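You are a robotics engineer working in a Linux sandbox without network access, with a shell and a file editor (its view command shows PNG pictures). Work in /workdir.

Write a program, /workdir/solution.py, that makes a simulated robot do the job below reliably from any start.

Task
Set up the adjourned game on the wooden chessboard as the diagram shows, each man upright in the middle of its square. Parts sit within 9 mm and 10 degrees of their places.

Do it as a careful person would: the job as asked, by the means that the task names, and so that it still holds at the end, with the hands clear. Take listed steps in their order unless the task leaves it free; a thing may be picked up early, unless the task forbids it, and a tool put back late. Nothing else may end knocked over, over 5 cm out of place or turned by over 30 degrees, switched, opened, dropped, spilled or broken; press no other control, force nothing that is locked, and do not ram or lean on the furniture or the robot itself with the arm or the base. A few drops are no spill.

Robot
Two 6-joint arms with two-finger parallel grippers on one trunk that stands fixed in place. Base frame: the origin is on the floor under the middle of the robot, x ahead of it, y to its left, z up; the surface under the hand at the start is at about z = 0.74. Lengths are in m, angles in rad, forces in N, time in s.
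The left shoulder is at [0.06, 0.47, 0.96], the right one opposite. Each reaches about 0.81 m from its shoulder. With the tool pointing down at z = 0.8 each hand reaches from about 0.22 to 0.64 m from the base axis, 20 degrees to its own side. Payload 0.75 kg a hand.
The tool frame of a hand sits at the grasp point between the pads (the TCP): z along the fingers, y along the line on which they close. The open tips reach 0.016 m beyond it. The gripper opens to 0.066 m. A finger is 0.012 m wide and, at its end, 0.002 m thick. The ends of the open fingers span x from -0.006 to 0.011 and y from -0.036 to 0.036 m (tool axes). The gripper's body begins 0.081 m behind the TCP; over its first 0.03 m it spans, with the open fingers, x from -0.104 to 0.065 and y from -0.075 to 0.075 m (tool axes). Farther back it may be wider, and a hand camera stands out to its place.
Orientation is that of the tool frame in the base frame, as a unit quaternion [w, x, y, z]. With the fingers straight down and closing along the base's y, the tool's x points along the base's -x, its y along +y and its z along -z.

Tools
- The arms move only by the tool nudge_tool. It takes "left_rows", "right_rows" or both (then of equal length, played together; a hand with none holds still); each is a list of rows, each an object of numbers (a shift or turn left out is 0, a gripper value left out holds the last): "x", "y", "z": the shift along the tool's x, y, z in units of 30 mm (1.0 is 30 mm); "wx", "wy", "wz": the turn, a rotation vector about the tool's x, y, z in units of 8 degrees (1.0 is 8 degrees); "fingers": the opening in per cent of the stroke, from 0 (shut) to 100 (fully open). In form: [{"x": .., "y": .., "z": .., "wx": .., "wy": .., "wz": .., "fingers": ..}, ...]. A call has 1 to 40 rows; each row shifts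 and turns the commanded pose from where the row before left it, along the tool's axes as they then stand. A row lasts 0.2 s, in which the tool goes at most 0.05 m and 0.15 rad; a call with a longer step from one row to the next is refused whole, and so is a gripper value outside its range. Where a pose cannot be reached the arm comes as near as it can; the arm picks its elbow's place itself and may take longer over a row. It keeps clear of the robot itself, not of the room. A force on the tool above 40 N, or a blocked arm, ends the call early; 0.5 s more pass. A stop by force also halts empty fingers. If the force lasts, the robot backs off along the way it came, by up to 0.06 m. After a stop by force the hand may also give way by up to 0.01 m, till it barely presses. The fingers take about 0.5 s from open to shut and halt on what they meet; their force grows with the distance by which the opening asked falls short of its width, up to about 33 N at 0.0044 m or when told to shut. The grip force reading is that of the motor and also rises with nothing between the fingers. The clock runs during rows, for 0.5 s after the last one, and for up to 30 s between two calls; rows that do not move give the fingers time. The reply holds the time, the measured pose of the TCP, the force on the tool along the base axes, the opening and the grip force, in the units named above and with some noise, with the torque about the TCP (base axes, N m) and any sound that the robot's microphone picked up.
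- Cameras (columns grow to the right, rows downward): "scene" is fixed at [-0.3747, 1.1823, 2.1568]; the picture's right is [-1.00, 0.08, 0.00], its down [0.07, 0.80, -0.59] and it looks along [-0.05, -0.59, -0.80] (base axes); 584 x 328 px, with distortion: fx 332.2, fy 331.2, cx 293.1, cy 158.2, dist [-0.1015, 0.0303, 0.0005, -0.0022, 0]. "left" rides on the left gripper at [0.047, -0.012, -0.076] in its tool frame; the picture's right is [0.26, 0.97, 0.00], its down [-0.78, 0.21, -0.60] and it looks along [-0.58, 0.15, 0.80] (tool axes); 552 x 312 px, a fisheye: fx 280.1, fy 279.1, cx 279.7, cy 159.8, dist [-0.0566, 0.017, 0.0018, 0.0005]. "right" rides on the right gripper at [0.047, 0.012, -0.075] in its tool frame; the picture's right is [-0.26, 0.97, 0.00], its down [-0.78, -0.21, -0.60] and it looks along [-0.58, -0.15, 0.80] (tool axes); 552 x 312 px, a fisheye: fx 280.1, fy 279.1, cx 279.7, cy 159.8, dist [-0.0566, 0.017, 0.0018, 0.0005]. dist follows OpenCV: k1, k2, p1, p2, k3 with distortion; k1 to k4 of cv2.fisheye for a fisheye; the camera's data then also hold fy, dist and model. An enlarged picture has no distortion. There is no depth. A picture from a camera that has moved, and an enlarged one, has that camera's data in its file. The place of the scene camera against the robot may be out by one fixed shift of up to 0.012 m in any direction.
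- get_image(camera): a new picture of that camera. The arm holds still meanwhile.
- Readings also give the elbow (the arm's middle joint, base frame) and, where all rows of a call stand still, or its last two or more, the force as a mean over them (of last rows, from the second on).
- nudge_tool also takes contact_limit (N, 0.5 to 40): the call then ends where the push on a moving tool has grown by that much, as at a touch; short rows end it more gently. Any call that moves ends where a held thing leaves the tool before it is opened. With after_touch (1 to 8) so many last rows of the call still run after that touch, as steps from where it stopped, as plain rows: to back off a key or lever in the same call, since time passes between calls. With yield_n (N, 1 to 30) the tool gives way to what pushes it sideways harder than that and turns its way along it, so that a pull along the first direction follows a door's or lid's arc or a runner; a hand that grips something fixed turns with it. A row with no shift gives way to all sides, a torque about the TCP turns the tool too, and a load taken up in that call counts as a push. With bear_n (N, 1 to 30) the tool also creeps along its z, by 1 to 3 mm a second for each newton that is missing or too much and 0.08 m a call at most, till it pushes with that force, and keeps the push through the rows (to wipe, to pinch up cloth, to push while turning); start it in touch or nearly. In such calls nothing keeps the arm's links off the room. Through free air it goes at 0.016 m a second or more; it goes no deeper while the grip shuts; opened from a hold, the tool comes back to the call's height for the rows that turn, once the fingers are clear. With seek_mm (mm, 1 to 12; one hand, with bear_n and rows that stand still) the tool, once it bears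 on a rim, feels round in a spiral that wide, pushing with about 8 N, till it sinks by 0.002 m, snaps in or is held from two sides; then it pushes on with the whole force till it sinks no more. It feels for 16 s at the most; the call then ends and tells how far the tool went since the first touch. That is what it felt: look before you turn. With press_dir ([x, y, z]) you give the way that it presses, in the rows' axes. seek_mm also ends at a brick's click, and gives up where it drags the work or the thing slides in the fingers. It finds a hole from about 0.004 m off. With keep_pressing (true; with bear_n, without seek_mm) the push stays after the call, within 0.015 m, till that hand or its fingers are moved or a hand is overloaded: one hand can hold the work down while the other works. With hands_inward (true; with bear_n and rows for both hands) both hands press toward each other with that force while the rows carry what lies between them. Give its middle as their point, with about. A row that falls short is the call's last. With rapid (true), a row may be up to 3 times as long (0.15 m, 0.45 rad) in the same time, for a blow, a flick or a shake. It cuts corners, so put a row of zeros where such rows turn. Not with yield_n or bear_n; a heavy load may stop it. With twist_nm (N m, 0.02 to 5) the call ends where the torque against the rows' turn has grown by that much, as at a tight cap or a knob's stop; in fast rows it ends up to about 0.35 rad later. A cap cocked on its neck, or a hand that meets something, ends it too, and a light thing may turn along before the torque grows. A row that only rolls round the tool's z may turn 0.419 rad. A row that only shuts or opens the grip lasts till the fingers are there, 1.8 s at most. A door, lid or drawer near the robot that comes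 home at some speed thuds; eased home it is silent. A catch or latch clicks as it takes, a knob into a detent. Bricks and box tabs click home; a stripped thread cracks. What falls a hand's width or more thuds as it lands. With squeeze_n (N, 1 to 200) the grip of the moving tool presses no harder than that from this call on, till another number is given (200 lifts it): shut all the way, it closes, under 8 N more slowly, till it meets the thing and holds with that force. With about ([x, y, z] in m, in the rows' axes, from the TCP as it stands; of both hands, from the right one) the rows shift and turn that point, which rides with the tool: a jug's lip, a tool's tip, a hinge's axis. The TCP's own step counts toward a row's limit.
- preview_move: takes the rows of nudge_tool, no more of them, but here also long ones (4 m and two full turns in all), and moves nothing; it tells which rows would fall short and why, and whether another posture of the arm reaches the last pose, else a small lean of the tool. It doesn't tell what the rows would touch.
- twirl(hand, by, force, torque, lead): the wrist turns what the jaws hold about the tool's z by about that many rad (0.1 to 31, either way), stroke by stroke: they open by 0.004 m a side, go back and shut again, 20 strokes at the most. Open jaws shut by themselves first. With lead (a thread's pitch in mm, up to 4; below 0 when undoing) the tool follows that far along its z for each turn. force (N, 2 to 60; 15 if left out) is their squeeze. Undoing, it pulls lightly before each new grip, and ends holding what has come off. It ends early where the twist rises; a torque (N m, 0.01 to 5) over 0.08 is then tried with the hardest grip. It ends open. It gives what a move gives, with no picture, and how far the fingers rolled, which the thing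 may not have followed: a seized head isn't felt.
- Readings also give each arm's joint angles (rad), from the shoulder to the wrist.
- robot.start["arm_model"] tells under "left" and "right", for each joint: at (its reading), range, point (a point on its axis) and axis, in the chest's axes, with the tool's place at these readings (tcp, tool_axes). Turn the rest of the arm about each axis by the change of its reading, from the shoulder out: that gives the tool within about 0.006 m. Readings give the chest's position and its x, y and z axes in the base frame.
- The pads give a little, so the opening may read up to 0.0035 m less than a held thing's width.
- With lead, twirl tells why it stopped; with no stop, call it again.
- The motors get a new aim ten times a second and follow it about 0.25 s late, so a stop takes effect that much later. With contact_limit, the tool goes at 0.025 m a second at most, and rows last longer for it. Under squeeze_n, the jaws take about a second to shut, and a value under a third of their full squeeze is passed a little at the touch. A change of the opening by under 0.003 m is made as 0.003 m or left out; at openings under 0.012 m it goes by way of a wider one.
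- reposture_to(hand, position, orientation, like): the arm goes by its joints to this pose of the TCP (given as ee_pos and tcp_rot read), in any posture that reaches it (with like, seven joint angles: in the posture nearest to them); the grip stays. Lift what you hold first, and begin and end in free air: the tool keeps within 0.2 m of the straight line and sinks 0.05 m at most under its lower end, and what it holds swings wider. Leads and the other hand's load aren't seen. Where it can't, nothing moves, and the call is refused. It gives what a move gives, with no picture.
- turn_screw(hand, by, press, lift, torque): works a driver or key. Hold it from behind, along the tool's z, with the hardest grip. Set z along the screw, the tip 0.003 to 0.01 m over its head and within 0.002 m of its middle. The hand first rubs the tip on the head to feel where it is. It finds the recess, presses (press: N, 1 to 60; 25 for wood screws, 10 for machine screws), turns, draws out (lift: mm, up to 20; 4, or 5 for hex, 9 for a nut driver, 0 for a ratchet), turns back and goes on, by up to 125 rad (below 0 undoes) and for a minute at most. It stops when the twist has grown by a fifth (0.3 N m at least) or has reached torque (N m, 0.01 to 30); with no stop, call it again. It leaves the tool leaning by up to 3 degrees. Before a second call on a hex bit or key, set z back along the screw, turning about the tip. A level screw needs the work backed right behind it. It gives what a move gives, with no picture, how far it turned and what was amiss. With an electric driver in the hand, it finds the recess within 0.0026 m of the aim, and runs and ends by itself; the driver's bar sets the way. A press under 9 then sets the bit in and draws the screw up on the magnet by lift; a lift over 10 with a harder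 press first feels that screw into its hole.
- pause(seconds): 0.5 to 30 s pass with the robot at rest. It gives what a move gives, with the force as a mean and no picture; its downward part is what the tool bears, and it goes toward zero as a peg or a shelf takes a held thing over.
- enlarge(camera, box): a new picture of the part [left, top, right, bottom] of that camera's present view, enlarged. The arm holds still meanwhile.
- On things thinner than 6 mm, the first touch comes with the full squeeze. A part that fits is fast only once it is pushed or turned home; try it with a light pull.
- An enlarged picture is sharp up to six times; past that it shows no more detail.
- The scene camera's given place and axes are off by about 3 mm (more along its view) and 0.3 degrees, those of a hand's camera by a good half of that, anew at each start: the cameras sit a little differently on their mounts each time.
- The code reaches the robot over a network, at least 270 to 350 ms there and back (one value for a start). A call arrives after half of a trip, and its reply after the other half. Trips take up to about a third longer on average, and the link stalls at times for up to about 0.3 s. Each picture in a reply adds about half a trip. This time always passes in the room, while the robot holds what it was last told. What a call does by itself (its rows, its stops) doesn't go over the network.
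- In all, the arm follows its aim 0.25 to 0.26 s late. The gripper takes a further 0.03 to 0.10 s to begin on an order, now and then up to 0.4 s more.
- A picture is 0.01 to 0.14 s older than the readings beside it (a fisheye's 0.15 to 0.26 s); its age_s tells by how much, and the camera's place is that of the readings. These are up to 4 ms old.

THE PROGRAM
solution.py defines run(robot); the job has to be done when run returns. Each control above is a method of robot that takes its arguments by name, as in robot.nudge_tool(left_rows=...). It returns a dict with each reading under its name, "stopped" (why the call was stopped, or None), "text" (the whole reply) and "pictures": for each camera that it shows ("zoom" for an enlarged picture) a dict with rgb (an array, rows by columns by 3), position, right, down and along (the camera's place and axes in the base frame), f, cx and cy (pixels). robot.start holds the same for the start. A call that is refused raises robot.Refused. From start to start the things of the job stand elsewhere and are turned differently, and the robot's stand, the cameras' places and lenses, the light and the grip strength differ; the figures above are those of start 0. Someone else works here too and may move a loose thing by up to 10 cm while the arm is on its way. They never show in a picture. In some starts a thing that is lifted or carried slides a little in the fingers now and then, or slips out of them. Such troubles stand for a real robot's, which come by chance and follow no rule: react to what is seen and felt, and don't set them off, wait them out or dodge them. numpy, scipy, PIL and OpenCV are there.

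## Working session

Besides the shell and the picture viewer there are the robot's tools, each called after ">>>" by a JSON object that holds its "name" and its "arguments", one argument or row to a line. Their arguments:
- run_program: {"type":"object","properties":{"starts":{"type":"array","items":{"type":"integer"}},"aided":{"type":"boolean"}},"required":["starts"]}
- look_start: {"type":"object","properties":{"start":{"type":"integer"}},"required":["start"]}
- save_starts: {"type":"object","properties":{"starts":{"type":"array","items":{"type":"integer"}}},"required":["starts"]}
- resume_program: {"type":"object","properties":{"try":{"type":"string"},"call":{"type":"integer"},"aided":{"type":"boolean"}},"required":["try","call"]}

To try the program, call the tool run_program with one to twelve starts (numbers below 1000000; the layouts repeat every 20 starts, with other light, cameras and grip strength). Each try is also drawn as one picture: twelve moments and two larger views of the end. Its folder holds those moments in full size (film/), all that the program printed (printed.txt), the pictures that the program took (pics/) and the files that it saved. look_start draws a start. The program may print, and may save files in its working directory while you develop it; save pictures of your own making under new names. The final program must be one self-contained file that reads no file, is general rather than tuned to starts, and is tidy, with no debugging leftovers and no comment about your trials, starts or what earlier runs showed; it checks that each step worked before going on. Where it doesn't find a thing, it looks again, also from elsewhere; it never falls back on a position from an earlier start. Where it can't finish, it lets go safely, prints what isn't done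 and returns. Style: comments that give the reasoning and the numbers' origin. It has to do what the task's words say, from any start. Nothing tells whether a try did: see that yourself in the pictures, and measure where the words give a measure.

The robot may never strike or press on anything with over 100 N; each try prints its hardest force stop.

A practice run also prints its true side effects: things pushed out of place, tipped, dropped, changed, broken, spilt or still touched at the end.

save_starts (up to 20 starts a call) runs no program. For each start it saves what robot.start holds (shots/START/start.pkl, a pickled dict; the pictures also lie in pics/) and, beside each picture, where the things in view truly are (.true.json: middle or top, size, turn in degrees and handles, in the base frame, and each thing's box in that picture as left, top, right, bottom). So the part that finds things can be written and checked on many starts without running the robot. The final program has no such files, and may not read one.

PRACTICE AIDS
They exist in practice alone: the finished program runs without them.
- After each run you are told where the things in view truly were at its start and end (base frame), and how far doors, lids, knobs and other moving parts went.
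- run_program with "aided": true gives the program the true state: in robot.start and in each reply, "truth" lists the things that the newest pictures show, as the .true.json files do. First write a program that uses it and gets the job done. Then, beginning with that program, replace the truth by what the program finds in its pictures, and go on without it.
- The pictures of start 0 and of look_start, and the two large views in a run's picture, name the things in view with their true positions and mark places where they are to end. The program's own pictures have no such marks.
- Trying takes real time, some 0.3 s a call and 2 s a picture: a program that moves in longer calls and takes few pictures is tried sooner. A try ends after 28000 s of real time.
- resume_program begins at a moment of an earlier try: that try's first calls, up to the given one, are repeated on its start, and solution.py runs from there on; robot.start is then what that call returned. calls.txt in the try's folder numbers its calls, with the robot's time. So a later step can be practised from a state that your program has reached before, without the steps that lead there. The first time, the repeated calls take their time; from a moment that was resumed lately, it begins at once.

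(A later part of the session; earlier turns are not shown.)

```bash
cd /workdir && cat src/40_board.py src/45_diagram.py
```

```text
# ---------------------------------------------------------------------------
# The wooden board, which also serves to calibrate the arms
# ---------------------------------------------------------------------------

TABLE_Z = 0.74            # from the robot's description
SQUARE = 38 * MM          # measured: a board of 340 mm with a border of 18 mm
BOARD_HALF = 170 * MM
BOARD_THICK = 13 * MM


class Board:
    """The board's pose (x toward rank 8, z up) and the sightings that it rests on."""

    def __init__(self, arms):
        self.arms = arms
        self.pose = None
        self.has_moved = False
        self.sightings = []    # (arm, joint angles, the camera's pose in the board's frame, weight)

    def middle_of(self, square):
        file, rank = square
        return self.pose @ (np.array([rank - 3.5, 3.5 - file, 0]) * SQUARE)

    def patch_in(self, view):
        """The level chequered patch at table height: (places, its pose to the camera)."""
        for places, pixels in find_chequers(view.gray):
            seen = view.plane_pose(places * SQUARE, pixels)
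            middle = view.pose @ seen @ np.r_[places.mean(axis=0) * SQUARE, 0]
            if (view.pose @ seen).rot[2, 2] > np.cos(12 * DEG) and abs(middle[2] - TABLE_Z) < 0.07:
                return places, seen
        return None, None

    def pose_in(self, view):
        """A spot on the board, and its pose if the picture spans all its ranks and files."""
        places, seen = self.patch_in(view)
        if places is None:
            return None, None
        patch, middle = view.pose @ seen, grid_middle(places)
        if middle is None:
            return patch @ np.r_[places.mean(axis=0) * SQUARE, 0], None
        ahead = level(0) if self.pose is None else self.pose.rot[:, 0]
        far = max([*patch.rot.T[:2], *-patch.rot.T[:2]], key=ahead.dot)
        spot = patch @ np.r_[middle * SQUARE, 0]
        return spot, Pose(spot, turn(UP * heading_of(far)))

    def camera_in(self, view, pose):
        """By a picture of the board, which is at about this pose: the camera's pose in
        the board's frame, and the crossings in sight.
        """
        places, seen = self.patch_in(view)
        if places is None or len(places) < 12:
            return None, None
        # The patch doesn't tell which squares it has; the rough pose does.
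        rough, points = pose.inverse() @ view.pose @ seen, np.c_[places * SQUARE, np.zeros(len(places))]
        patch = Pose().spun(np.rint(heading_of(rough.rot[:, 0]) / (90 * DEG)) * 90 * DEG)
        squares = np.rint((rough @ points - patch @ points).mean(axis=0) / SQUARE)
        return patch.shifted(squares * [SQUARE, SQUARE, 0]) @ seen.inverse(), view.pose @ seen @ points

    def sight(self, arm, view, pose):
        """Calibrates with a picture of the board at about this pose; tells if it was of use."""
        camera, crossings = self.camera_in(view, pose)
        if camera is None:
            return False
        # Crossings are good to about 0.2 px, and the joints' readings to 0.4 mrad.
        slopes = view.slopes(crossings, arm.pose.pos).reshape(-1, 6) / 0.2
        by_angle = arm.real.state(arm.angles)[1] * 0.0004
        doubt = np.linalg.inv(slopes.T @ slopes) + by_angle @ by_angle.T
        self.sightings.append((arm, arm.angles, camera, np.linalg.inv(doubt)))
        self.adjust()
        view.pose = self.pose @ camera
        return True

    def adjust(self):
        """Fits both arms' errors and the board's place and turn to all sightings."""
        prior = np.zeros((100, 100))
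        blocks = {arm: slice(48 * i, 48 * i + 48) for i, arm in enumerate(self.arms)}
        for arm, block in blocks.items():
            prior[block, block] = np.linalg.inv(arm.real.spread())
        for round_number in range(4):
            normal = prior.copy()
            pull = -prior @ np.concatenate([*(arm.real.errors for arm in self.arms), np.zeros(4)])
            for arm, angles, camera, weight in self.sightings:
                tool, _, by_error = arm.real.state(angles)
                seen = self.pose @ camera @ arm.mount.inverse()
                slope = np.zeros((6, 100))
                slope[:, blocks[arm]] = by_error
                slope[:3, 96:99] = -np.eye(3)
                slope[:, 99] = -np.r_[np.cross(UP, seen.pos - self.pose.pos), UP]
                miss = tool.step_to(seen)
                # Once the fit has settled, a sighting that stays far off counts less.
                trust = 1 if round_number < 2 else 1 / (1 + miss @ weight @ miss / 20)
                normal += trust * slope.T @ weight @ slope
                pull += trust * slope.T @ weight @ miss
            step = np.linalg.solve(normal, pull)
            for arm, block in blocks.items():
                arm.real.set_errors(arm.real.errors + step[block])
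            self.pose = self.pose.stepped(np.r_[step[96:99], UP * step[99]])

    def find_first_rank(self, views):
        """Turns the pose so that a1 is dark and the border's figures run from 1 to 8."""
        def grays(*spots):
            patches = self.pose @ (np.array(spots)[:, None] * SQUARE + level_grid(7 * MM, 0.5 * MM))
            return [sample(view.gray, view.project(patches)) for view in views if view.shows(patches).all()]

        def paint(x):    # a 1 covers about 0.14 of its patch, an 8 about 0.24
            shares = []
            for gray, in grays((x, 4.24, 0)) + grays((x, -4.24, 0)):
                ground, figure = np.percentile(gray, [20, 98])
                if figure > 1.3 * ground:
                    shares.append(np.mean(gray > (ground + figure) / 2))
            return np.median([*shares, 0.19])

        pairs = [pair for k in range(-3, 4) for pair in grays((k - 0.5, 0.5 - k, 0), (k + 0.5, 0.5 - k, 0))]
        if sum(np.sign(like_a1.mean() - beside.mean()) for like_a1, beside in pairs) > 0:
            self.pose = self.pose.spun(90 * DEG)
        if paint(-3.5) > paint(3.5) + 0.04:
            self.pose = self.pose.spun(180 * DEG)

    def align(self, view):
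        """Sets a picture's pose right by the board, and notes if the board has been moved.

        The squares' edges are then left out, as they would pass for outlines.
        """
        camera, crossings = self.camera_in(view, self.pose)
        if camera is not None:
            seen = self.pose @ camera
            if norm((seen @ view.pose.inverse() @ crossings - crossings)[:, :2]).mean() > 5 * MM:
                self.has_moved = True
                return view
            # A calibrated arm knows its camera's pose to 0.7 mm and 0.15 degrees.
            slopes = view.slopes(crossings, view.pose.pos).reshape(-1, 6) / 0.2
            by_board, by_arm = slopes.T @ slopes, np.diag(np.repeat([0.7 * MM, 0.15 * DEG], 3) ** -2)
            view.pose = view.pose.stepped(np.linalg.solve(by_board + by_arm, by_board @ view.pose.step_to(seen)))
        for offset in [*np.arange(-4, 5) * SQUARE, -BOARD_HALF, BOARD_HALF]:
            line = flat_grid([offset], np.linspace(-BOARD_HALF, BOARD_HALF, 12))
            for pose in (self.pose, self.pose.spun(90 * DEG)):
                view.hide(pose @ line, margin=0.003)
        return view


# ---------------------------------------------------------------------------
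# The diagram
# ---------------------------------------------------------------------------

PRINTED_SQUARE = 33.1 * MM                    # measured from two viewpoints
SHEET = np.array([[-5, -4.8], [7.8, 4.3]])    # its corners, in squares from the grid's middle

# The usual chess signs as they fill a square, white above black. Capitals
# stand for the white men, as in chess notation.
LETTERS = "KQRBNPkqrbnp"
SIGNS = """
............... .......+....... ............... ............... ............... ...............
.......#+...... ....+...+.+.... ..+##.###.##+.. ......+++...... ......++....... ......+##......
.......#+...... .....+.+.+.+... ...##+###+##... ......+.+...... ....++#.+...... ......#+#......
....+++.+++.... ..++++.#.+#+... ...........+... ......###...... ....+.+.#...... ......###......
..+#++#+#++#+.. ..++.+.+.++++.. ....+++++++.... .....#####..... ...+++...#..... .....#+.+#.....
..#....#+...#+. ..++...+++.++.. ....+.....+.... .....#+.+#+.... ...###...+#.... .....#...#+....
.++....#+...++. ...++.+.+.++... ....+.....+.... .....##+##+.... ...#......#.... .....#...#+....
..#....#+...++. ...++.#+#.+.... ....+.....+.... .....+####..... ...+...+..+#... .....#####.....
..#....#+...#.. ...+#+#+#++.... ....+.....+.... ......+.++..... ...#..##...#... ....##+++##....
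..+#########+.. ...+#######+... ....+++++++.... .....++..+..... ..+#.##+...#... ...++.....+#...
...+#+++++++... ...+#.....++... ....+.....++... .....++..+..... ...+##.....#+.. ...#.......#+..
....+......+... ...+#+++++#+... ...++.....++... .....#...++.... ....+......+#.. ..++........#..
....#+++++++... ...+#+++++#+... ..+#########+.. ....#+...+#.... ....+......+#.. ..+##########..
....+++++++.... ....+++++++.... ...+++++++++... ....+++++++.... ....+++++++++.. ...++++++++++..
............... ............... ............... ............... ............... ...............
.......++...... ....+..#+.+.... ...##.+#+.+#+.. ......+#+...... .......+....... ......+#+......
.......#+...... ....##.#++#.... ...+#+###+#+... ......+##...... ....++.#....... ......+##......
....+++.+++.... ..++++.+.++.+.. ....#+++++#+... ......+##...... ....+###+...... ......+##......
...#++#++++++.. ..#+.#.#.+++#.. ....+######.... .....+#+##..... ....+###++..... .....+###+.....
..#+##+#+##+#.. ...+.#.#.++++.. ....+#####+.... .....++..+..... ...++####+..... .....#####.....
..+#####+###++. ...+.#+#+#++... ....+#####+.... .....++.+#..... ...+######+.... .....#####.....
..+#####+###++. ...++#+#+#++... ....+#####+.... .....+###+..... ...+######+.... .....+####.....
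..++##+#+##+#.. ....#######.... ....+#####+.... ......###+..... ...+######++... ....+#####+....
...#+++##++#+.. ....#######.... ....+#####+.... ......###+..... ...+#++####+... ...+#######+...
....++++++++... ....###+++#.... ....#######.... .....+###+..... .....+#####+... ...#########+..
....+#####++... ....#######.... ....+.....++... .....#####+.... ....+######+... ..+#########+..
....++++++++... ....#++++++.... ...++++++++++.. ....+######.... ....+######++.. ..+#########+..
....+++++++.... ....+++++++.... ...+++++++++... ............... .....+++++..... ...............
"""


def diagram_in(view):
    """The diagram's pose (x along its ranks, y up its files), or None."""
    for places, pixels in find_chequers(view.gray):
        patch = view.pose @ view.plane_pose(places * PRINTED_SQUARE, pixels)
        if len(places) < 16 or patch.rot[2, 2] > np.cos(20 * DEG):
            continue
        upright = max((patch.spun(k * 90 * DEG).rot for k in range(4)), key=lambda rot: rot[2, 1])
        # Glare may wash out some of the pale squares, but not the black line
        # round them: that tells where the patch lies in the grid.
        middles = itertools.product(*(np.arange(way.max() - 3, way.min() + 4) for way in places.T))
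        poses = [Pose(patch @ (np.r_[middle, 0] * PRINTED_SQUARE), upright) for middle in middles]
        framed = [pose for pose in poses if framed_sides(view, pose) >= 3]
        if len(framed) == 1:
            return framed[0]
    return None


def framed_sides(view, pose):
    """How many sides of a grid at this pose show a thin dark line."""
    strip = flat_grid(np.linspace(-3.9, 3.9, 40), np.linspace(3.88, 4.12, 9)) * PRINTED_SQUARE
    count = 0
    for quarter in range(4):
        points = pose.spun(quarter * 90 * DEG) @ strip
        gray, seen = sample(view.gray, view.project(points)), view.shows(points).all(axis=0)
        dark = gray[2:-2].min(axis=0) < 0.93 * np.minimum(gray[0], gray[-1])
        count += seen.sum() >= 10 and dark[seen].mean() > 0.7
    return count


def printed_squares(view, pose):
    """The ink in each square that is wholly in sight, by (file, rank)."""
    line = np.linspace(-0.42, 0.42, 30)
    inks = {}
    for square in itertools.product(range(8), repeat=2):
        points = pose @ ((flat_grid(line, -line) + np.r_[square, 3.5] - 3.5) * PRINTED_SQUARE)
        if view.shows(points).all():
            green = sample(view.rgb, view.project(points))[..., 1]    # green squares look pale in it
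            inks[square] = 1 - green / np.percentile(green, 75)
    return inks


def letter_for(ink):
    """The letter of the sign in a square: "" if it is empty, None if that is unclear."""
    def strokes(picture):    # leaves out shadows, which are soft
        return (picture - cv2.GaussianBlur(picture, (0, 0), 2.5)).ravel()

    signs = np.array([[".+#".index(mark) for mark in word] for word in SIGNS.split()], float)
    signs = signs.reshape(2, 14, 6, 15).transpose(0, 2, 1, 3).reshape(12, 14, 15)
    # On a green square the inside of a white sign is lighter than its ground.
    inside = (signs == 0) & (signs.cumsum(axis=2) > 0) & (signs.cumsum(axis=2) < signs.sum(axis=2)[..., None])
    seen = strokes(cv2.resize(ink, (15, 15), interpolation=cv2.INTER_AREA)[:14])
    seen /= np.hypot(norm(seen), 0.3)    # leaves mere grain small
    likeness = np.array([unit(strokes(sign)) @ seen for sign in [*signs, *(signs - inside)]])
    # The right sign scores over 0.6, an empty square mostly under 0.2.
    if likeness.max() < 0.35:
        return ""
    return LETTERS[likeness.argmax() % 12] if likeness.max() > 0.55 else None
```

```bash
cd /workdir && cat src/50_men.py src/55_table.py
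```

```text
# ---------------------------------------------------------------------------
# The men, and how they are told by their outlines
# ---------------------------------------------------------------------------

class Kind:
    """The shape of one kind of man: z up from the middle of its foot, x to a knight's nose."""

    def __init__(self, name, radius, grip, turned, carved=()):
        self.name, self.radius, self.grip = name, radius * MM, grip * MM * UP
        foot = [(1.2, radius), (3.2, radius), (5.3, 0.93 * radius), (6.8, 0.85 * radius)]    # over a felt
        ring = np.array([level(angle) for angle in np.arange(32) * np.pi / 16])
        boxy = np.sign(ring) * np.abs(ring) ** 0.5
        self.sections = MM * np.array(
            [ring * size + UP * z for z, size in foot + turned]
            + [boxy * [(front - back) / 2, 4.8, 0] + [(front + back) / 2, 0, z]
               for z, back, front in carved])
        heights = self.sections[:, 0, 2]
        self.height = heights[-1]
        self.middle = UP * self.height / 2
        self.points = self.sections[:, ::4].reshape(-1, 3)
        self.is_round = not carved
        # How it can rest on a level spot: on its foot, or on the foot's rim and its head.
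        self.standing = [Pose().spun(k * 30 * DEG) for k in range(12 if carved else 1)]
        dip = np.arctan((self.radius - self.sections[2:, 8, 1]) / (heights[2:] - heights[1])).min()
        lying = Pose(UP * self.radius, turn([0, 90 * DEG + dip, 0]))
        self.lying = [Pose().spun(k * 10 * DEG) @ lying.spun(side * 90 * DEG)
                      for k in range(36) for side in ((-1, 1) if carved else (0,))]


# Measured in side views, in mm: the foot's radius, the height at which the
# head is widest (and so is gripped), and (height, radius) along the profile.
# The knight's flat head has (height, back, front).
KINDS = {
    "K": Kind("king", 13.5, 52, [
        (8.3, 9.7), (12.5, 7), (19, 5.5), (27, 5), (35.4, 4.5), (35.6, 8.8), (37.1, 8.8), (41, 5.3),
        (47, 6.1), (52.3, 8), (53.6, 7.4), (55.8, 1.8), (61, 2.8), (65.8, 1.6)]),
    "Q": Kind("queen", 13, 50, [
        (8.3, 9.3), (12.5, 6.6), (18, 5.1), (26, 4.6), (33.2, 4.1), (33.4, 8.3), (34.9, 8.3), (39, 5),
        (45, 5.8), (50.2, 8.2), (52, 7.2), (52.4, 4.2), (54.3, 1.5), (56, 2.3), (58, 1)]),
    "R": Kind("rook", 12, 33, [
        (8, 8.3), (12, 7.4), (19, 6.9), (26.3, 6.5), (28, 8.4), (30, 9.2), (39, 9.1)]),
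    "B": Kind("bishop", 12, 37, [
        (8.3, 8.4), (12, 5.8), (17, 4.4), (26, 3.7), (26.2, 7.3), (27.6, 7.3), (31, 3.9), (33.5, 5.6),
        (37, 6.2), (41, 5.1), (45.8, 1.7), (47.7, 2.1), (49.6, 1)]),
    "N": Kind("knight", 12, 27, [(7.3, 8.6), (10.8, 8.9)], [
        (11, -8, 8), (13, -8.4, 8), (19, -9.6, 5.3), (25.5, -10, 2.3), (26, -10, 11.5), (29.5, -9.7, 12.6),
        (36, -7.5, 7), (40, -4.5, 2.8), (44, 0.5, 2)]),
    "P": Kind("pawn", 10.5, 28, [
        (8.3, 7), (12, 4.8), (20.4, 3.5), (20.6, 6.4), (22, 6.4), (23.4, 3.2), (25.5, 5.4),
        (28.4, 6.1), (31.5, 5.3), (33.6, 3), (34.3, 1)]),
}


CELLS = np.linspace(-3, 3, 37)    # places across an outline, in units of the search's width
# Steps for `fit` to try, from none to long ones, spread by a fixed draw.
STEPS = np.random.default_rng(0).normal(size=(900, 6)) * np.linspace(0, 1, 900)[:, None] ** 0.3


def outline(view, kind, pose, count=96):
    """Points spread along a man's outline: pixels, outward normals and places in the room."""
    points = pose @ kind.sections
    pixels = view.project(points)
    flat = pixels.reshape(-1, 2)
    scale = 250 / np.ptp(flat, axis=0).max()
    canvas = np.zeros((256, 256), np.uint8)
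    for hull in hulls((pixels - flat.min(axis=0)) * scale + 2):
        cv2.fillConvexPoly(canvas, hull, 1)
    line = max(cv2.findContours(canvas, cv2.RETR_EXTERNAL, cv2.CHAIN_APPROX_NONE)[0], key=len)
    line = ndimage.gaussian_filter1d(line[:, 0].astype(float), 2.5, axis=0, mode="wrap")
    chosen = np.arange(count) * len(line) // count
    normals = unit(line[chosen + 1] - line[chosen - 1]) @ [[0, 1], [-1, 0]]
    line = (line[chosen] - 2) / scale + flat.min(axis=0)
    nearest = (line @ flat.T - (flat ** 2).sum(axis=1) / 2).argmax(axis=1)
    return line, normals, points.reshape(-1, 3)[nearest]


def edges_across(view, pixels, normals, reach):
    """Edges that run along an outline within reach (px): their offsets, and clearness from 0 to 1."""
    steps = np.arange(-int(reach) - 2, int(reach) + 3)
    slopes = sample(view.slopes_of_colour, pixels[:, None] + steps[:, None] * normals[:, None])
    by_x, by_y = slopes[..., :3], slopes[..., 3:]
    x, y = normals.T[..., None, None]
    across, along = norm(by_x * x + by_y * y), norm(by_x * y - by_y * x)[:, 1:-1]
    before, here, after = across[:, :-2], across[:, 1:-1], across[:, 2:]
    peak = (here > before) & (here >= after)
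    offsets = steps[1:-1] + peak * (after - before) / np.maximum(2 * (2 * here - before - after), 1e-9)
    return offsets, peak * clearness(here ** 2, along ** 2)


def edge_gains(view, kind, pose, width):
    """For each outline point in sight: what it gains by moving to each of CELLS, and its slopes."""
    pixels, normals, points = outline(view, kind, pose)
    width = max(width * view.focal / norm(pose @ kind.middle - view.pose.pos), 0.8)
    offsets, clear = edges_across(view, pixels, normals, 3 * width)
    near = np.exp(-((offsets[..., None] - CELLS * width) / max(width / 2.5, 1.2)) ** 2 / 2)
    slopes = np.einsum("na,nab->nb", normals, view.slopes(points, pose.pos)) / width
    seen = sample(view.clear, pixels) > 0.99
    return (clear[..., None] * near).max(axis=1)[seen], slopes[seen]


def fit(views, kind, pose, freedom, reach=1.5 * MM):
    """Moves a man's model onto the edges in pictures, in ever finer steps.

    `freedom` has a row for each way in which it may move (shift, and turn
    about its foot), as long as the doubt about it. Gives a score, which is
    about the share of the outline in sight that lies on edges, and the pose.
    """
    moved = np.zeros(len(freedom))
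    for width in np.geomspace(reach, 0.25 * MM, 3 + int(reach / MM)):
        parts = [edge_gains(view, kind, pose.stepped(moved @ freedom), width) for view in views]
        gains, slopes = (np.concatenate(part) for part in zip(*parts))
        slopes = slopes @ freedom.T
        # The steps are scaled to move the outline by about `width`, whichever way they go.
        spread = np.linalg.inv(slopes.T @ slopes / (len(slopes) + 1) + np.eye(len(moved)))
        steps = STEPS[:, :len(moved)] @ np.linalg.cholesky(spread / len(moved)).T
        reached = np.clip(np.rint(6 * steps @ slopes.T).astype(int) + 18, 0, 36)
        scores = gains[np.arange(len(gains)), reached].sum(axis=1)
        best = (scores - norm(moved + steps) ** 2).argmax()
        moved = moved + steps[best]
    # The 8 keeps a small scrap of outline from scoring high.
    return scores[best] / (len(gains) + 8), pose.stepped(moved @ freedom)


def scan(views, kind, pose, shifts):
    """The best of many small shifts of a man, by a rough score: that score and the pose."""
    hits, seen = np.zeros((2, len(shifts)))
    for view in views:
        pixels, normals, points = outline(view, kind, pose, count=48)
        pixels = view.project(points + shifts[:, None]) + pixels - view.project(points)
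        columns, rows = np.clip(pixels + 0.5, 0, np.array(view.gray.shape[::-1]) - 1).astype(int).T
        ways = np.rint(heading_of(normals.T) * 12 / np.pi).astype(int) % 12
        clear = view.clear[rows, columns]
        hits += (view.edge_maps[ways[:, None], rows, columns] * clear).sum(axis=0)
        seen += clear.sum(axis=0)
    scores = hits / (seen + 8)
    return scores.max(), pose.shifted(shifts[scores.argmax()])


def freedom_of(pose, pivot, shifts, turns=()):
    """Rows for `fit`: shifts, and turns about a point."""
    return np.array([np.r_[shift, 0, 0, 0] for shift in shifts]
                    + [np.r_[np.cross(way, pose.pos - pivot), way] for way in turns])


def best_of(results):
    """Of tuples that begin with a score, the one with the highest."""
    return max(results, key=lambda result: result[0], default=None)


def tilt_of(pose):
    return np.arccos(np.clip(pose.rot[2, 2], -1, 1))


def is_lying(pose):
    return tilt_of(pose) > 20 * DEG


class Man:
    def __init__(self, letter, pose):
        self.letter, self.kind, self.pose = letter, KINDS[letter.upper()], pose

    def __str__(self):
        return ("white " if self.letter.isupper() else "black ") + self.kind.name

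    @property
    def points(self):
        return self.pose @ self.kind.points

    @property
    def middle(self):
        return self.pose @ self.kind.middle

    def share_in(self, view):
        """How much of the man a picture would show, near enough to judge by."""
        return view.shows(self.points).mean() * (norm(self.middle - view.pose.pos) < 0.38)

    def looks_white(self, views):
        """Boxwood is bright and yellow: by this measure over 155, and the black men under 125."""
        inside = self.pose @ (self.kind.points * [0.6, 0.6, 0.95])
        red, _, blue = 1 + np.median(np.concatenate([
            sample(view.rgb, view.project(inside))[view.shows(inside)] for view in views]), axis=0)
        return red + 200 * np.log(red / blue) > 140

    def refit(self, views, doubt=2 * MM):
        """Its score in the pictures and its pose there. One picture alone doesn't tell its height."""
        shifts = np.diag([doubt, doubt, 2 * MM])[:3 if len(views) > 1 else 2]
        turns = [UP * 15 * DEG] if is_lying(self.pose) or not self.kind.is_round else []
        if is_lying(self.pose) and len(views) > 1:    # one end may lie on a rim
            turns.append(np.cross(UP, self.pose.rot[:, 2]) * 8 * DEG)
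        return fit(views, self.kind, self.pose, freedom_of(self.pose, self.middle, shifts, turns), doubt)


# ---------------------------------------------------------------------------
# What stands on the table
# ---------------------------------------------------------------------------

FELT_DEPTH = 8 * MM     # measured: a tray's floor lies this far below the board's top
# Measured: the felt is 230 x 110 mm, and the rim round it 6 mm thick and 10 mm high.
FELT_HALF = np.array([115, 55]) * MM
RIM = np.r_[rectangle(*FELT_HALF), rectangle(*FELT_HALF + 6 * MM)] + UP * 10 * MM
BOARD_SIDES = rectangle(BOARD_HALF, BOARD_HALF) - UP * 3 * MM
# The front edge of the platform that bears the arms, measured in pictures.
PLATFORM = flat_grid([0.125, 0.145, 0.165], np.arange(-0.6, 0.6, 0.01)).reshape(-1, 3) + UP * 0.83
SEARCH_RADIUS = 0.16    # takes in a whole tray
# In his true place a man scores from 0.4 (white on a light square) to 0.9;
# wood grain, rims and shadows score up to 0.3.
SEEN = 0.34
STANDING = {letter: kind.standing for letter, kind in KINDS.items()}


class Table:
    """The men that have been seen, and what else the hands must keep off."""

    def __init__(self, board):
        self.board = board
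        self.position = {}    # the diagram's letters by (file, rank)
        self.men = []
        self.fixtures = PLATFORM
        self.trays = []       # their poses
        self.phantoms = []    # places where a man seemed to be, and wasn't

    @property
    def top(self):
        return TABLE_Z + BOARD_THICK if self.board.pose is None else self.board.pose.pos[2]

    @property
    def missing(self):
        return collections.Counter(self.position.values()) - collections.Counter(m.letter for m in self.men)

    def others(self, man):
        return [other for other in self.men if other is not man]

    def man_on(self, square, within):
        """The man that belongs on a square if he stands this near its middle, else None."""
        return next((man for man in self.men
                     if man.letter == self.position[square] and not is_lying(man.pose)
                     and apart(man.pose.pos, self.board.middle_of(square)) < within), None)

    def gap(self, hand, opening, man=None):
        """How near a hand at this pose comes to anything but the man that it deals with."""
        near = [other.points for other in self.others(man) if norm(other.pose.pos - hand.pos) < 0.25]
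        if hand.pos[2] < self.top + 40 * MM:
            near += [self.board.pose @ BOARD_SIDES, *(tray @ RIM for tray in self.trays)]
        return min(gap_to_hand(hand.inverse() @ np.concatenate([self.fixtures, *near]), opening),
                   (hand @ box_corners(*BODY))[:, 2].min() - self.top)

    def room_at(self, spot, man):
        """How far a spot is from the other men, seen from above."""
        return min((apart(other.points, spot).min() for other in self.others(man)), default=1)

    def floors(self, spot, doubt):
        """Where a man may rest below a spot: on the board, else in a tray or on the table."""
        place = np.r_[spot[:2], self.top]
        beyond = np.abs(self.board.pose.inverse() @ place).max() - BOARD_HALF
        depths = [0] if beyond < doubt else []
        depths += [FELT_DEPTH, BOARD_THICK] if beyond > -doubt else []
        return [place - UP * depth for depth in depths]

    def guesses(self, views, spot, radius, stances):
        """Unknown men whose outlines roughly fit the pictures. `stances` has poses to try, by letter."""
        views = [view.without(self.men) for view in views]
        tiles, shifts = level_grid(radius, 40 * MM), level_grid(20 * MM, 2 * MM)
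        found = []
        for tile in spot + tiles[norm(tiles) < radius]:
            for place, (letter, poses) in itertools.product(self.floors(tile, 20 * MM), stances.items()):
                showing = [view for view in views if view.shows(place + 1.5 * shifts[::7]).any()]
                if len(showing) >= min(len(views), 2):
                    score, pose = best_of(scan(showing, KINDS[letter], pose.shifted(place), shifts)
                                          for pose in poses)
                    found.append((score, Man(letter, pose)))
        found.sort(key=lambda guess: -guess[0])
        return [man for score, man in found[:120] if score > SEEN + 0.1]    # rough scores are higher

    def doubt_about(self, man):
        return 0.1 * sum(apart(man.middle, place) < 5 * MM for place in self.phantoms)

    def admit(self, views, guesses, known=()):
        """Takes in the best fitting man again and again; the edges that he explains are used up."""
        queue = [(np.inf, None, man) for man in [*known, *guesses]]
        rest = [view.without(self.men) for view in views]
        while queue:
            queue.sort(key=lambda entry: entry[0])
            _, judged_at, man = queue.pop()
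            if judged_at == len(self.men):
                if not is_lying(man.pose):
                    man.pose.pos = min(self.floors(man.pose.pos, MM), key=lambda p: norm(p - man.pose.pos))
                self.men.append(man)
                rest = [view.without([man]) for view in rest]
            elif man in known or sum(man.share_in(view) for view in rest) > 1.1:
                score, man.pose = man.refit(rest)
                if man not in known:
                    man.letter = man.letter.upper() if man.looks_white(views) else man.letter.lower()
                # It speaks for a man that he was there before, and against him that he is one too many.
                score += 0.06 * (man in known) - 0.12 * (man.letter not in self.missing) - self.doubt_about(man)
                if score > SEEN:
                    queue.append((score, len(self.men), man))

    def find_trays(self, views, spot):
        """Notes the trays that are wholly in sight, by their green felt."""
        floor = spot - UP * FELT_DEPTH + level_grid(0.25, 2 * MM)
        felt = np.zeros(len(floor), np.uint8)
        for view in views:
            red, green, blue = np.log(sample(view.rgb, view.project(floor)) + 20).T
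            felt |= (green > red + 0.1) & (2 * green > red + blue + 0.1) & view.shows(floor)
        felt = cv2.medianBlur(felt.reshape(250, 250), 3)
        for patch in cv2.findContours(felt, cv2.RETR_EXTERNAL, cv2.CHAIN_APPROX_NONE)[0]:
            middle, size, angle = cv2.minAreaRect(patch)
            if np.allclose([max(size) * MM, min(size) * MM], FELT_HALF, atol=4 * MM):
                tray = Pose(floor[0] + np.r_[middle, 0] * 2 * MM).spun((angle + 90 * np.argmax(size)) * DEG)
                self.trays = [tray] + [other for other in self.trays if apart(other.pos, tray.pos) > 0.12]

    def find_standing(self, views, spot):
        """Brings the list of men up to date round a spot."""
        known = [man for man in self.men if apart(man.middle, spot) < SEARCH_RADIUS
                 and sum(man.share_in(view.without(self.others(man))) for view in views) > 1.5]
        self.men = [man for man in self.men if man not in known]
        self.admit(views, self.guesses(views, spot, SEARCH_RADIUS, STANDING), known)

    def find_fallen(self, views, spot):
        """Looks for the missing men as lying, unless so many miss that a tray must be elsewhere."""
        if self.missing.total() < 6:
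            stances = {letter.upper(): KINDS[letter.upper()].lying for letter in self.missing}
            self.admit(views, self.guesses(views, spot, SEARCH_RADIUS, stances))

    def check_room(self, view, spot):
        """Makes sure that nobody has put a man close to where the hand is about to go down."""
        rest = view.without(self.men)
        for man in self.guesses([view], spot, 40 * MM, STANDING):
            if man.share_in(rest) > 0.4 and man.refit([rest])[0] - self.doubt_about(man) > SEEN + 0.14:
                self.phantoms.append(man.middle)
                raise Trouble(f"something seems to stand at {man.pose.pos.round(3)}")
```

```bash
cd /workdir && cat src/60_plan.py; cat dev/common.py dev/x_trace.py dev/x_drop.py dev/ed.py dev/brief.py; ls runs | tail -20
```

```text
# ---------------------------------------------------------------------------
# Planning: which arm holds a man how
# ---------------------------------------------------------------------------

CLEAR_HEIGHT = 78 * MM    # over the board: a king's height and 12 mm
HEADINGS = np.arange(24) * 15 * DEG
# Leaning adds up to 0.17 m of reach; beyond these leans the hand's body meets the table.
LEANS = np.array([-50, -45, -40, -35, -30, -15, 0, 10, 20, 30, 35, 40, 44, 48, 52, 56, 60]) * DEG
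RELAY_EFFORT = 3          # setting down on the way counts like leaning by 37 degrees

# `grip` is the hand's pose in the man's frame, `goal` the man's pose at the end.
Carry = collections.namedtuple("Carry", "effort man arm grip opening goal")


def hand_at(point, heading, lean):
    """The hand's pose with its pads at a point."""
    rot = hand_axes(heading, lean)
    return Pose(point - rot @ PAD, rot)


def backed_off(hand):
    """The pose 60 mm back, from which the camera sees a whole man beyond the fingertips.

    A leaning hand goes up at 55 degrees at least, else its wrist would straighten.
    """
    back = -hand.rot[:, 2]
    return hand.shifted(60 * MM * unit(np.r_[back[:2], max(back[2], 1.4 * norm(back[:2]))]))


def width_in(kind, grip):
    """How wide a man is between the fingertips."""
    touched = kind.sections[np.abs(kind.sections[:, 0, 2] - (grip @ PAD)[2]) < 4.5 * MM]
    return np.ptp(touched @ grip.rot[:, 1])


def easiest(plans):
    return min(filter(None, plans), key=lambda plan: plan.effort, default=None)


class Planner:
    """Plans for one man as things stand; the open fingers are `slack` wider than he is."""

    def __init__(self, arms, table, man, slack, failed):
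        self.arms, self.table, self.man, self.kind = arms, table, man, man.kind
        self.slack = slack
        self.failed = failed    # poses of the hand at which something went wrong

    def effort(self, arm, hand, opening):
        """How awkward it is to grip or let go at this pose; infinite if it can't be done."""
        backed, lifted = backed_off(hand), hand.shifted(UP * (CLEAR_HEIGHT + FELT_DEPTH))
        twist = wrap(heading_of(hand.rot[:, 1]) - 90 * DEG - arm.outward(hand.pos))
        if abs(twist) > 160 * DEG or not all(map(arm.reaches, (lifted, hand, backed))):
            return np.inf
        gap = min(self.table.gap(pose, opening, self.man) for pose in (hand, backed))
        if gap < self.slack / 5:
            return np.inf
        stretched = not all(arm.reaches(pose, bend=0.5) for pose in (lifted, hand))
        failures = sum(norm(hand.step_to(pose) * [20, 20, 20, 1, 1, 1]) < 0.6 for pose in self.failed)
        lean = np.pi - tilt_of(hand)
        return (norm([lean / (30 * DEG), twist / (120 * DEG), 8 * MM / gap]) ** 2 + stretched + 3 * failures)

    def awkwardness(self, spin):
        """A knight's flat head is best held by its cheeks, else by nose and mane, never askew."""
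        skew = np.abs(wrap(4 * spin)) / 4
        flat = np.where(skew < 20 * DEG, 2 * skew + 2 * np.sin(spin) ** 2, np.inf)
        return 0 * spin if self.kind.is_round else flat

    def grips(self, arm, pose, point, rolled=True):
        """The ways to grip the man, at this pose, by a point on his axis: carries without a goal.

        Rolled round a lying man by up to 30 degrees, one finger passes over a rim beside him.
        """
        grips = []
        floor = (pose @ self.kind.points)[:, 2].min()
        for spin, lean in itertools.product(HEADINGS, LEANS):
            closing = pose.spun(spin).rot[:, 1]
            awkwardness = self.awkwardness(spin) if point is self.kind.grip else 1
            if abs(closing[2]) > (0.55 if rolled else 0.13) or awkwardness == np.inf:
                continue
            heading = heading_of(closing) - 90 * DEG
            hand = (swing(pose @ point, level(heading) * np.arcsin(closing[2]))
                    @ hand_at(pose @ point, heading, lean))
            opening = width_in(self.kind, pose.inverse() @ hand) + self.slack
            # The tips reach 4.5 mm beyond the pads' middle; they can spare 3 mm of that.
            too_low = max(floor + MM - (hand @ tip_corners(opening))[:, 2].min(), 0)
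            hand = hand.shifted(UP * too_low)
            effort = self.effort(arm, hand, opening) if too_low < 3 * MM else np.inf
            if effort < np.inf:
                effort += awkwardness + 3 * abs(closing[2])
                grips.append(Carry(effort, self.man, arm, pose.inverse() @ hand, opening, None))
        return grips

    def settings(self, arm, spot):
        """The effort to stand the man on a spot, or take him from it, by heading and lean."""
        opening = width_in(self.kind, hand_at(self.kind.grip, 90 * DEG, 0)) + self.slack
        return np.array([[self.effort(arm, hand_at(spot + self.kind.grip, heading, lean), opening)
                          for lean in LEANS] for heading in HEADINGS])

    def stood_up(self, carry, spot, settings, to_go):
        """A grip with its easiest goal on a spot. `to_go` is the effort left, by the way he then faces."""
        spin = heading_of(carry.grip.rot[:, 1]) - 90 * DEG
        fingers = carry.grip.rot[:, 2]
        # Let go within 12 degrees of upright, a man rights himself.
        tilts = np.abs(LEANS - np.arctan2(fingers @ level(spin), -fingers[2]))
        efforts = (settings + np.roll(to_go, round(spin / HEADINGS[1]))[:, None]
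                   + np.where(tilts < 12 * DEG, 0.7 * tilts / DEG, np.inf))
        if efforts.min() == np.inf:
            return None
        heading, lean = np.unravel_index(efforts.argmin(), efforts.shape)
        goal = Pose(spot, hand_axes(HEADINGS[heading], LEANS[lean]) @ carry.grip.rot.T)
        return carry._replace(effort=carry.effort + efforts.min(), goal=goal)

    def onward(self, here, there, to_go):
        """One arm's least effort to carry him between two spots, by the way he faces at the first."""
        efforts = [np.roll(here, -k, axis=0) + (there + np.roll(to_go, k)[:, None]).min(axis=0)
                   + self.awkwardness(spin) for k, spin in enumerate(HEADINGS)]
        return np.min(efforts, axis=(0, 2))

    def free_spots(self, room):
        spots = self.table.board.pose @ level_grid(3.75 * SQUARE, 1.5 * SQUARE)
        return [spot for spot in spots if self.table.room_at(spot, self.man) > room]

    def plan(self, target, facing):
        """The first carry on the easiest way to a target, or None."""
        def from_pose(pose):
            return easiest(self.stood_up(carry, spot, settings[arm], to_go)
                           for arm in self.arms
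                           for carry in self.grips(arm, pose, self.kind.grip, pose is self.man.pose)
                           for spot, settings, to_go in stations)

        last = {arm: self.settings(arm, target) for arm in self.arms}
        least = np.min(list(last.values()))
        if least == np.inf or self.table.room_at(target, self.man) < self.kind.radius + 2 * MM:
            return None
        # Where it costs little, a knight is set to face the opponent.
        at_target = 0.2 * np.abs(wrap(HEADINGS - facing)) * (not self.kind.is_round)
        stations = [(target, last, at_target)]
        direct = from_pose(self.man.pose)
        if direct and direct.effort < least + RELAY_EFFORT:
            return direct
        # Stood on a free spot, he can go to the other hand, or be gripped at another lean.
        for spot in self.free_spots(35 * MM):
            settings = {arm: self.settings(arm, spot) for arm in self.arms}
            to_go = np.min([self.onward(settings[arm], last[arm], at_target) for arm in self.arms], axis=0)
            stations.append((spot, settings, to_go + RELAY_EFFORT))
        best = from_pose(self.man.pose)
        if is_lying(self.man.pose):
            return easiest([best, self.laid_anew(from_pose)])
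        return best

    def laid_anew(self, from_pose):
        """The carry that lays a fallen man where he is easiest to stand up, or None."""
        pose = self.man.pose
        grips = [carry for arm in self.arms for point in (self.kind.grip, UP * 3 * MM, UP * 6 * MM)
                 for carry in self.grips(arm, pose, point)]
        flat = min(self.kind.lying, key=lambda stance: norm(stance.step_to(pose)[3:]))
        best = None
        for spot, heading in itertools.product(self.free_spots(55 * MM) if grips else (), HEADINGS[::2]):
            goal = Pose().spun(heading) @ flat
            goal = goal.shifted(spot - goal @ self.kind.middle * [1, 1, 0])
            first = easiest(carry._replace(effort=carry.effort + RELAY_EFFORT
                                           + self.effort(carry.arm, goal @ carry.grip, carry.opening))
                            for carry in grips)
            second = from_pose(goal) if first.effort < np.inf else None
            if second:
                best = easiest([best, first._replace(effort=first.effort + second.effort, goal=goal)])
        return best


import pickle, time
T0=time.time(); CAP=3000; LOG=[]; TAG=['']; TRUTH=[[]]; OUT=open('notes.txt','w'); ARMS={}
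def F(a): return '[ '+' '.join('%.1f'%x for x in a)+' ]' if isinstance(a,np.ndarray) else a
def P(*a): print(*map(F,a),file=OUT,flush=True)
def pp(p): return (p.pos,p.rot)
class Rb:
    def __init__(s,robot): s.r=robot; TRUTH[0]=robot.start.get('truth',[])
    def __getattr__(s,k): return getattr(s.r,k)
    def enlarge(s,camera,box):
        if time.time()-T0>CAP: raise KeyboardInterrupt
        r=s.r.enlarge(camera=camera,box=box); A=ARMS[camera]; TRUTH[0]=r.get('truth',[])
        LOG.append(dict(tag=TAG[0],side=camera,pic=r['pictures']['zoom'],q=A.angles,op=A.opening,truth=TRUTH[0]))
        return r
    def nudge_tool(s,**k):
        r=s.r.nudge_tool(**k); side='left' if 'left_rows' in k else 'right'
        CALLS.append(dict(tag=TAG[0],side=side,k=k,text=r['text'],t=r['t'],stopped=r['stopped'],op=r[side+'_opening'],force=r[side+'_contact_force'],grip=r[side+'_grip_force'],npic=len(LOG)))
        if r['stopped']: P('STOPPED',r['t'],r['stopped'])
        return r
CALLS=[]
_follow=Arm.follow
def _f(s,*legs,**k):
    q0=s.angles
    try: _follow(s,*legs,**k)
    finally:
        full=[q0]+[q for l in legs for q in l]
        CALLS[-1].update(q0=q0,goal=full[-1],last=full[-1]-full[-2],q=s.angles,drive=s.drive.copy(),miss=s.pose@PAD-s.real.pose(full[-1])@PAD)
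Arm.follow=_f
JOB=[None]; STRUTH={}; CT=[0]
def W_():
    b=[t for t in JOB[0].arms[0].robot.start.get('truth',[]) if 'board' in t['name']]
    return JOB[0].board.pose@Pose(b[0]['centre'][:2]+[0.753],turn(UP*(b[0]['yaw']+90)*DEG)).inverse() if b else None
def tr(man,mid):
    W=W_(); T=[t for t in TRUTH[0] if t['name'].replace('wooden ','')==str(man)]
    if W is None or not T: return ''
    t=min(T,key=lambda t:norm(W@t['centre']-mid)); return f"| true-est {F((W@t['centre']-mid)*1e3)} tilt {t['tilt']} z {t['foot_top_z'][0]}"
def now(): return CALLS[-1]['t'] if CALLS else 0
def hook(cls,name,before=None,after=None):
    f=getattr(cls,name)
    def g(s,*a,**k):
        if before: before(s,*a,**k)
        t=time.process_time(); r=f(s,*a,**k); CT[0]=time.process_time()-t
        if after: after(s,r,*a,**k)
        return r
    setattr(cls,name,g)
def tag(t): TAG[0]=t
FIT=[None]; _fit=fit
def fit(views,kind,pose,*a,**k):
    r=_fit(views,kind,pose,*a,**k); FIT[0]=(r[0],pose,r[1]); FITS.append(r); return r
FITS=[]
def note(kind): LOG[-1].setdefault('fits',[]).append((kind.name,FIT[0][0],pp(FIT[0][1]),pp(FIT[0][2])))
hook(Arm,'view_of',after=lambda s,v,p:LOG[-1].update(pose=pp(v.pose),hand=pp(s.pose),t=now(),men=[(m.letter,pp(m.pose)) for m in JOB[0].table.men]))
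hook(Scout,'find_board',lambda s,*a:tag('find'),lambda s,*a:tag('cal'))
hook(Scout,'calibrate',after=lambda s,r,A:P('cal',A.side,now(),len(r),s.board.pose.pos*1e3,'mount',A.real.mount_flaw.pos*1e3,len(r)))
hook(Board,'align',after=lambda s,r,v:LOG[-1].update(told=LOG[-1]['pose'],pose=pp(v.pose)))
hook(Scout,'read_diagram',lambda s,A:tag('diagram'),lambda s,r,A:P('diagram',now(),sum(e['tag']=='diagram' for e in LOG),' '.join(sorted(l+name_of(q) for q,l in s.table.position.items()))))
def _rf(s,r,*a,**k): s.score=r[0]
hook(Man,'refit',after=_rf)
SV={}
def _vo(s,r,spot): SV[id(r)]=len(LOG)-1
hook(Scout,'views_of',lambda s,*a,**k:tag('survey%d'%len(LOG)),_vo)
def _s0(s,*a):
    s.was=s.missing
    for m in s.men: m.__dict__.pop('score',0)
def _sv(s,r,views,spot):
    P('survey',now(),'pic',SV[id(views)],spot*1e3,'cpu %.0f'%CT[0],' '.join(f"{m.letter}{'_'*int(is_lying(m.pose))}:{m.score:.2f}" for m in s.men if hasattr(m,'score')),'missing',''.join(s.missing.elements()),'n',len(s.men))
    LOG[SV[id(views)]].update(spot=spot,after=[(m.letter,pp(m.pose)) for m in s.men])
hook(Table,'find_standing',_s0,_sv); hook(Table,'find_fallen',_s0,lambda s,*a:s.was and _sv(s,*a))
def _pl(s,p):
    if p: h=p.man.pose@p.grip; g=p.goal@p.grip; P('PLAN',now(),p.man,p.arm.side,'lying'*int(is_lying(p.man.pose)),'effort %.1f'%p.effort,p.man.pose.pos*1e3,'to',(s.board.pose.inverse()@p.goal.pos)[:2]/SQUARE,'tilt %.0f'%(tilt_of(p.goal)/DEG),'lean',*['%.0f'%(np.arctan2(-x.rot[2,0],-x.rot[2,2])/DEG) for x in(h,g)],'twist',*['%.0f'%(wrap(heading_of(x.rot[:,1])-np.pi/2-p.arm.outward(x.pos))/DEG) for x in(h,g)],'cpu %.0f'%CT[0])
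hook(Job,'next_plan',after=_pl)
hook(Move,'pick_up',lambda s:tag('pick '+str(s.man)),lambda s,r:(P('   shut %.1f of %.1f'%(s.arm.opening*1e3,width_in(s.kind,s.plan.grip)*1e3),'head at',s.held@s.kind.grip*1e3),tag('set '+str(s.man))))
_loc=Move.locate
def _l(s,*a,**k):
    try: return _loc(s,*a,**k)
    finally: note(s.kind); P('   locate',len(LOG)-1,'%.2f'%FIT[0][0],(FIT[0][2].pos-FIT[0][1].pos)[:2]*1e3,tr(s.man,s.man.middle))
Move.locate=_l
def _i0(s): s.h0=s.held; FITS.clear()
def _ih(s,r):
    A=s.arm; FIT[0]=(best_of(FITS)[0],A.pose@s.h0,A.pose@s.held); note(s.kind); P('   inhand',len(LOG)-1,'%.2f'%FIT[0][0],'op %.1f'%(A.opening*1e3),'head',s.held@s.kind.grip*1e3,'turn',s.h0.step_to(s.held)[3:]/DEG,'tilt %.0f'%(tilt_of(A.pose@s.held)/DEG),tr(s.man,A.pose@s.held@s.kind.middle))
hook(Move,'see_in_hand',_i0,_ih)
def _fin(s):
    P('FINAL',' '.join(f"{l}{name_of(q)}:{min([apart(m.pose.pos,s.board.middle_of(q))*1e3 for m in s.table.men if m.letter==l and not is_lying(m.pose)]+[999]):.1f}" for q,l in s.table.position.items()))
hook(Job,'finish',_fin)
_print=print
def print(*a,**k):
    if 'file' not in k: _print('>>>',now(),*a,file=OUT,flush=True)
    _print(*a,**k)
_init=Job.__init__
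def _i(s,r): _init(s,r); JOB[0]=s; ARMS.update(left=s.arms[0],right=s.arms[1])
Job.__init__=_i
_run=run
def run(robot):
    t0=time.time()
    try: _run(Rb(robot))
    except KeyboardInterrupt: print('TEST CUT OFF')
    finally:
        J=JOB[0]
        for e in LOG: e['pic']=dict(e['pic'],rgb=cv2.imencode('.jpg',e['pic']['rgb'],[1,97,cv2.IMWRITE_JPEG_SAMPLING_FACTOR,cv2.IMWRITE_JPEG_SAMPLING_FACTOR_444])[1])
        pickle.dump(dict(start=robot.start,log=LOG,calls=CALLS,truth=robot.start.get('truth',[]),board=pp(J.board.pose),err={A.side:A.real.errors for A in J.arms}),open('log.pkl','wb'))
        P('END',now(),'real %.0f cpu %.0f'%(time.time()-t0,time.process_time()),len(LOG),'pics',len(CALLS),'calls')
RNG=[None]; ARMED=[False]; DROPS=[0]
_bo=Move.bring_over
def _b(s,goal):
    if RNG[0] is None: RNG[0]=np.random.default_rng(int(abs(s.man.pose.pos.sum())*1e6))
    ARMED[0]=DROPS[0]<6 and not is_lying(s.man.pose) and RNG[0].random()<0.33
    try: return _bo(s,goal)
    finally: ARMED[0]=False
Move.bring_over=_b
_nt=Rb.nudge_tool
def _n(s,**k):
    if not ARMED[0]: return _nt(s,**k)
    ARMED[0]=False; DROPS[0]+=1; (key,rows),=k.items(); i=int(RNG[0].integers(1,len(rows)-2)); rows=rows[:i+3]; rows[i]['fingers']=70.0
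    _nt(s,**{key:rows}); r=dict(_nt(s,**{key:[{'fingers':0.0}]})); r['stopped']='TEST DROP'; return r
Rb.nudge_tool=_n
def sub(f,a,b):
    import glob
    f=glob.glob('/workdir/src/'+f+'*')[0] if '/' not in f else f
    s=open(f).read(); assert s.count(a)==1,(f,a,s.count(a)); open(f,'w').write(s.replace(a,b))
def cut(f,a,z,b):
    import glob
    f=glob.glob('/workdir/src/'+f+'*')[0] if '/' not in f else f
    s=open(f).read(); assert s.count(a)==1,(f,a,s.count(a)); i=s.index(a); j=s.index(z,i+1) if z else len(s); open(f,'w').write(s[:i]+b+s[j:])
import sys,re,glob,numpy as np
for f in sorted(glob.glob(f'/workdir/runs/{sys.argv[1]}*/notes.txt')):
    L=open(f).read().split('\n'); print('==',f.split('/')[-2],[l for l in L if l.startswith('END')],'plans',sum(l.startswith('PLAN') for l in L))
    sc=lambda k:sorted((float(l.split()[2]),int(l.split()[1])) for l in L if l.startswith('   '+k))[:3]
    print('  ',*[l[l.index('mount'):] for l in L if l.startswith('cal')],*[l.split()[2]+(' ok' if l.endswith('Bb3 Kg1 Ng5 Pa4 Pf2 Ph3 Qd4 Re1 bb7 kg8 nd7 pa6 pf7 pg6 qc7 rf8') else l) for l in L if l.startswith('diagram')],'locate',sc('locate'),'inhand',sc('inhand'),'survey',[min(re.findall(r':(0\.\d\d)',l),default='') for l in L if l.startswith('survey')][:12])
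    for l in [l for l in L if l.startswith('>>>') or l.startswith('FINAL')][:10]: print('  ',l[:230])
012_start14
012_start2
012_start3
012_start4
012_start5
012_start7
014_start10
014_start6
014_start8
014_start9
015_start11
015_start12
015_start16
015_start17
016_start0
017_start0
018_start11
018_start12
018_start16
018_start17
```

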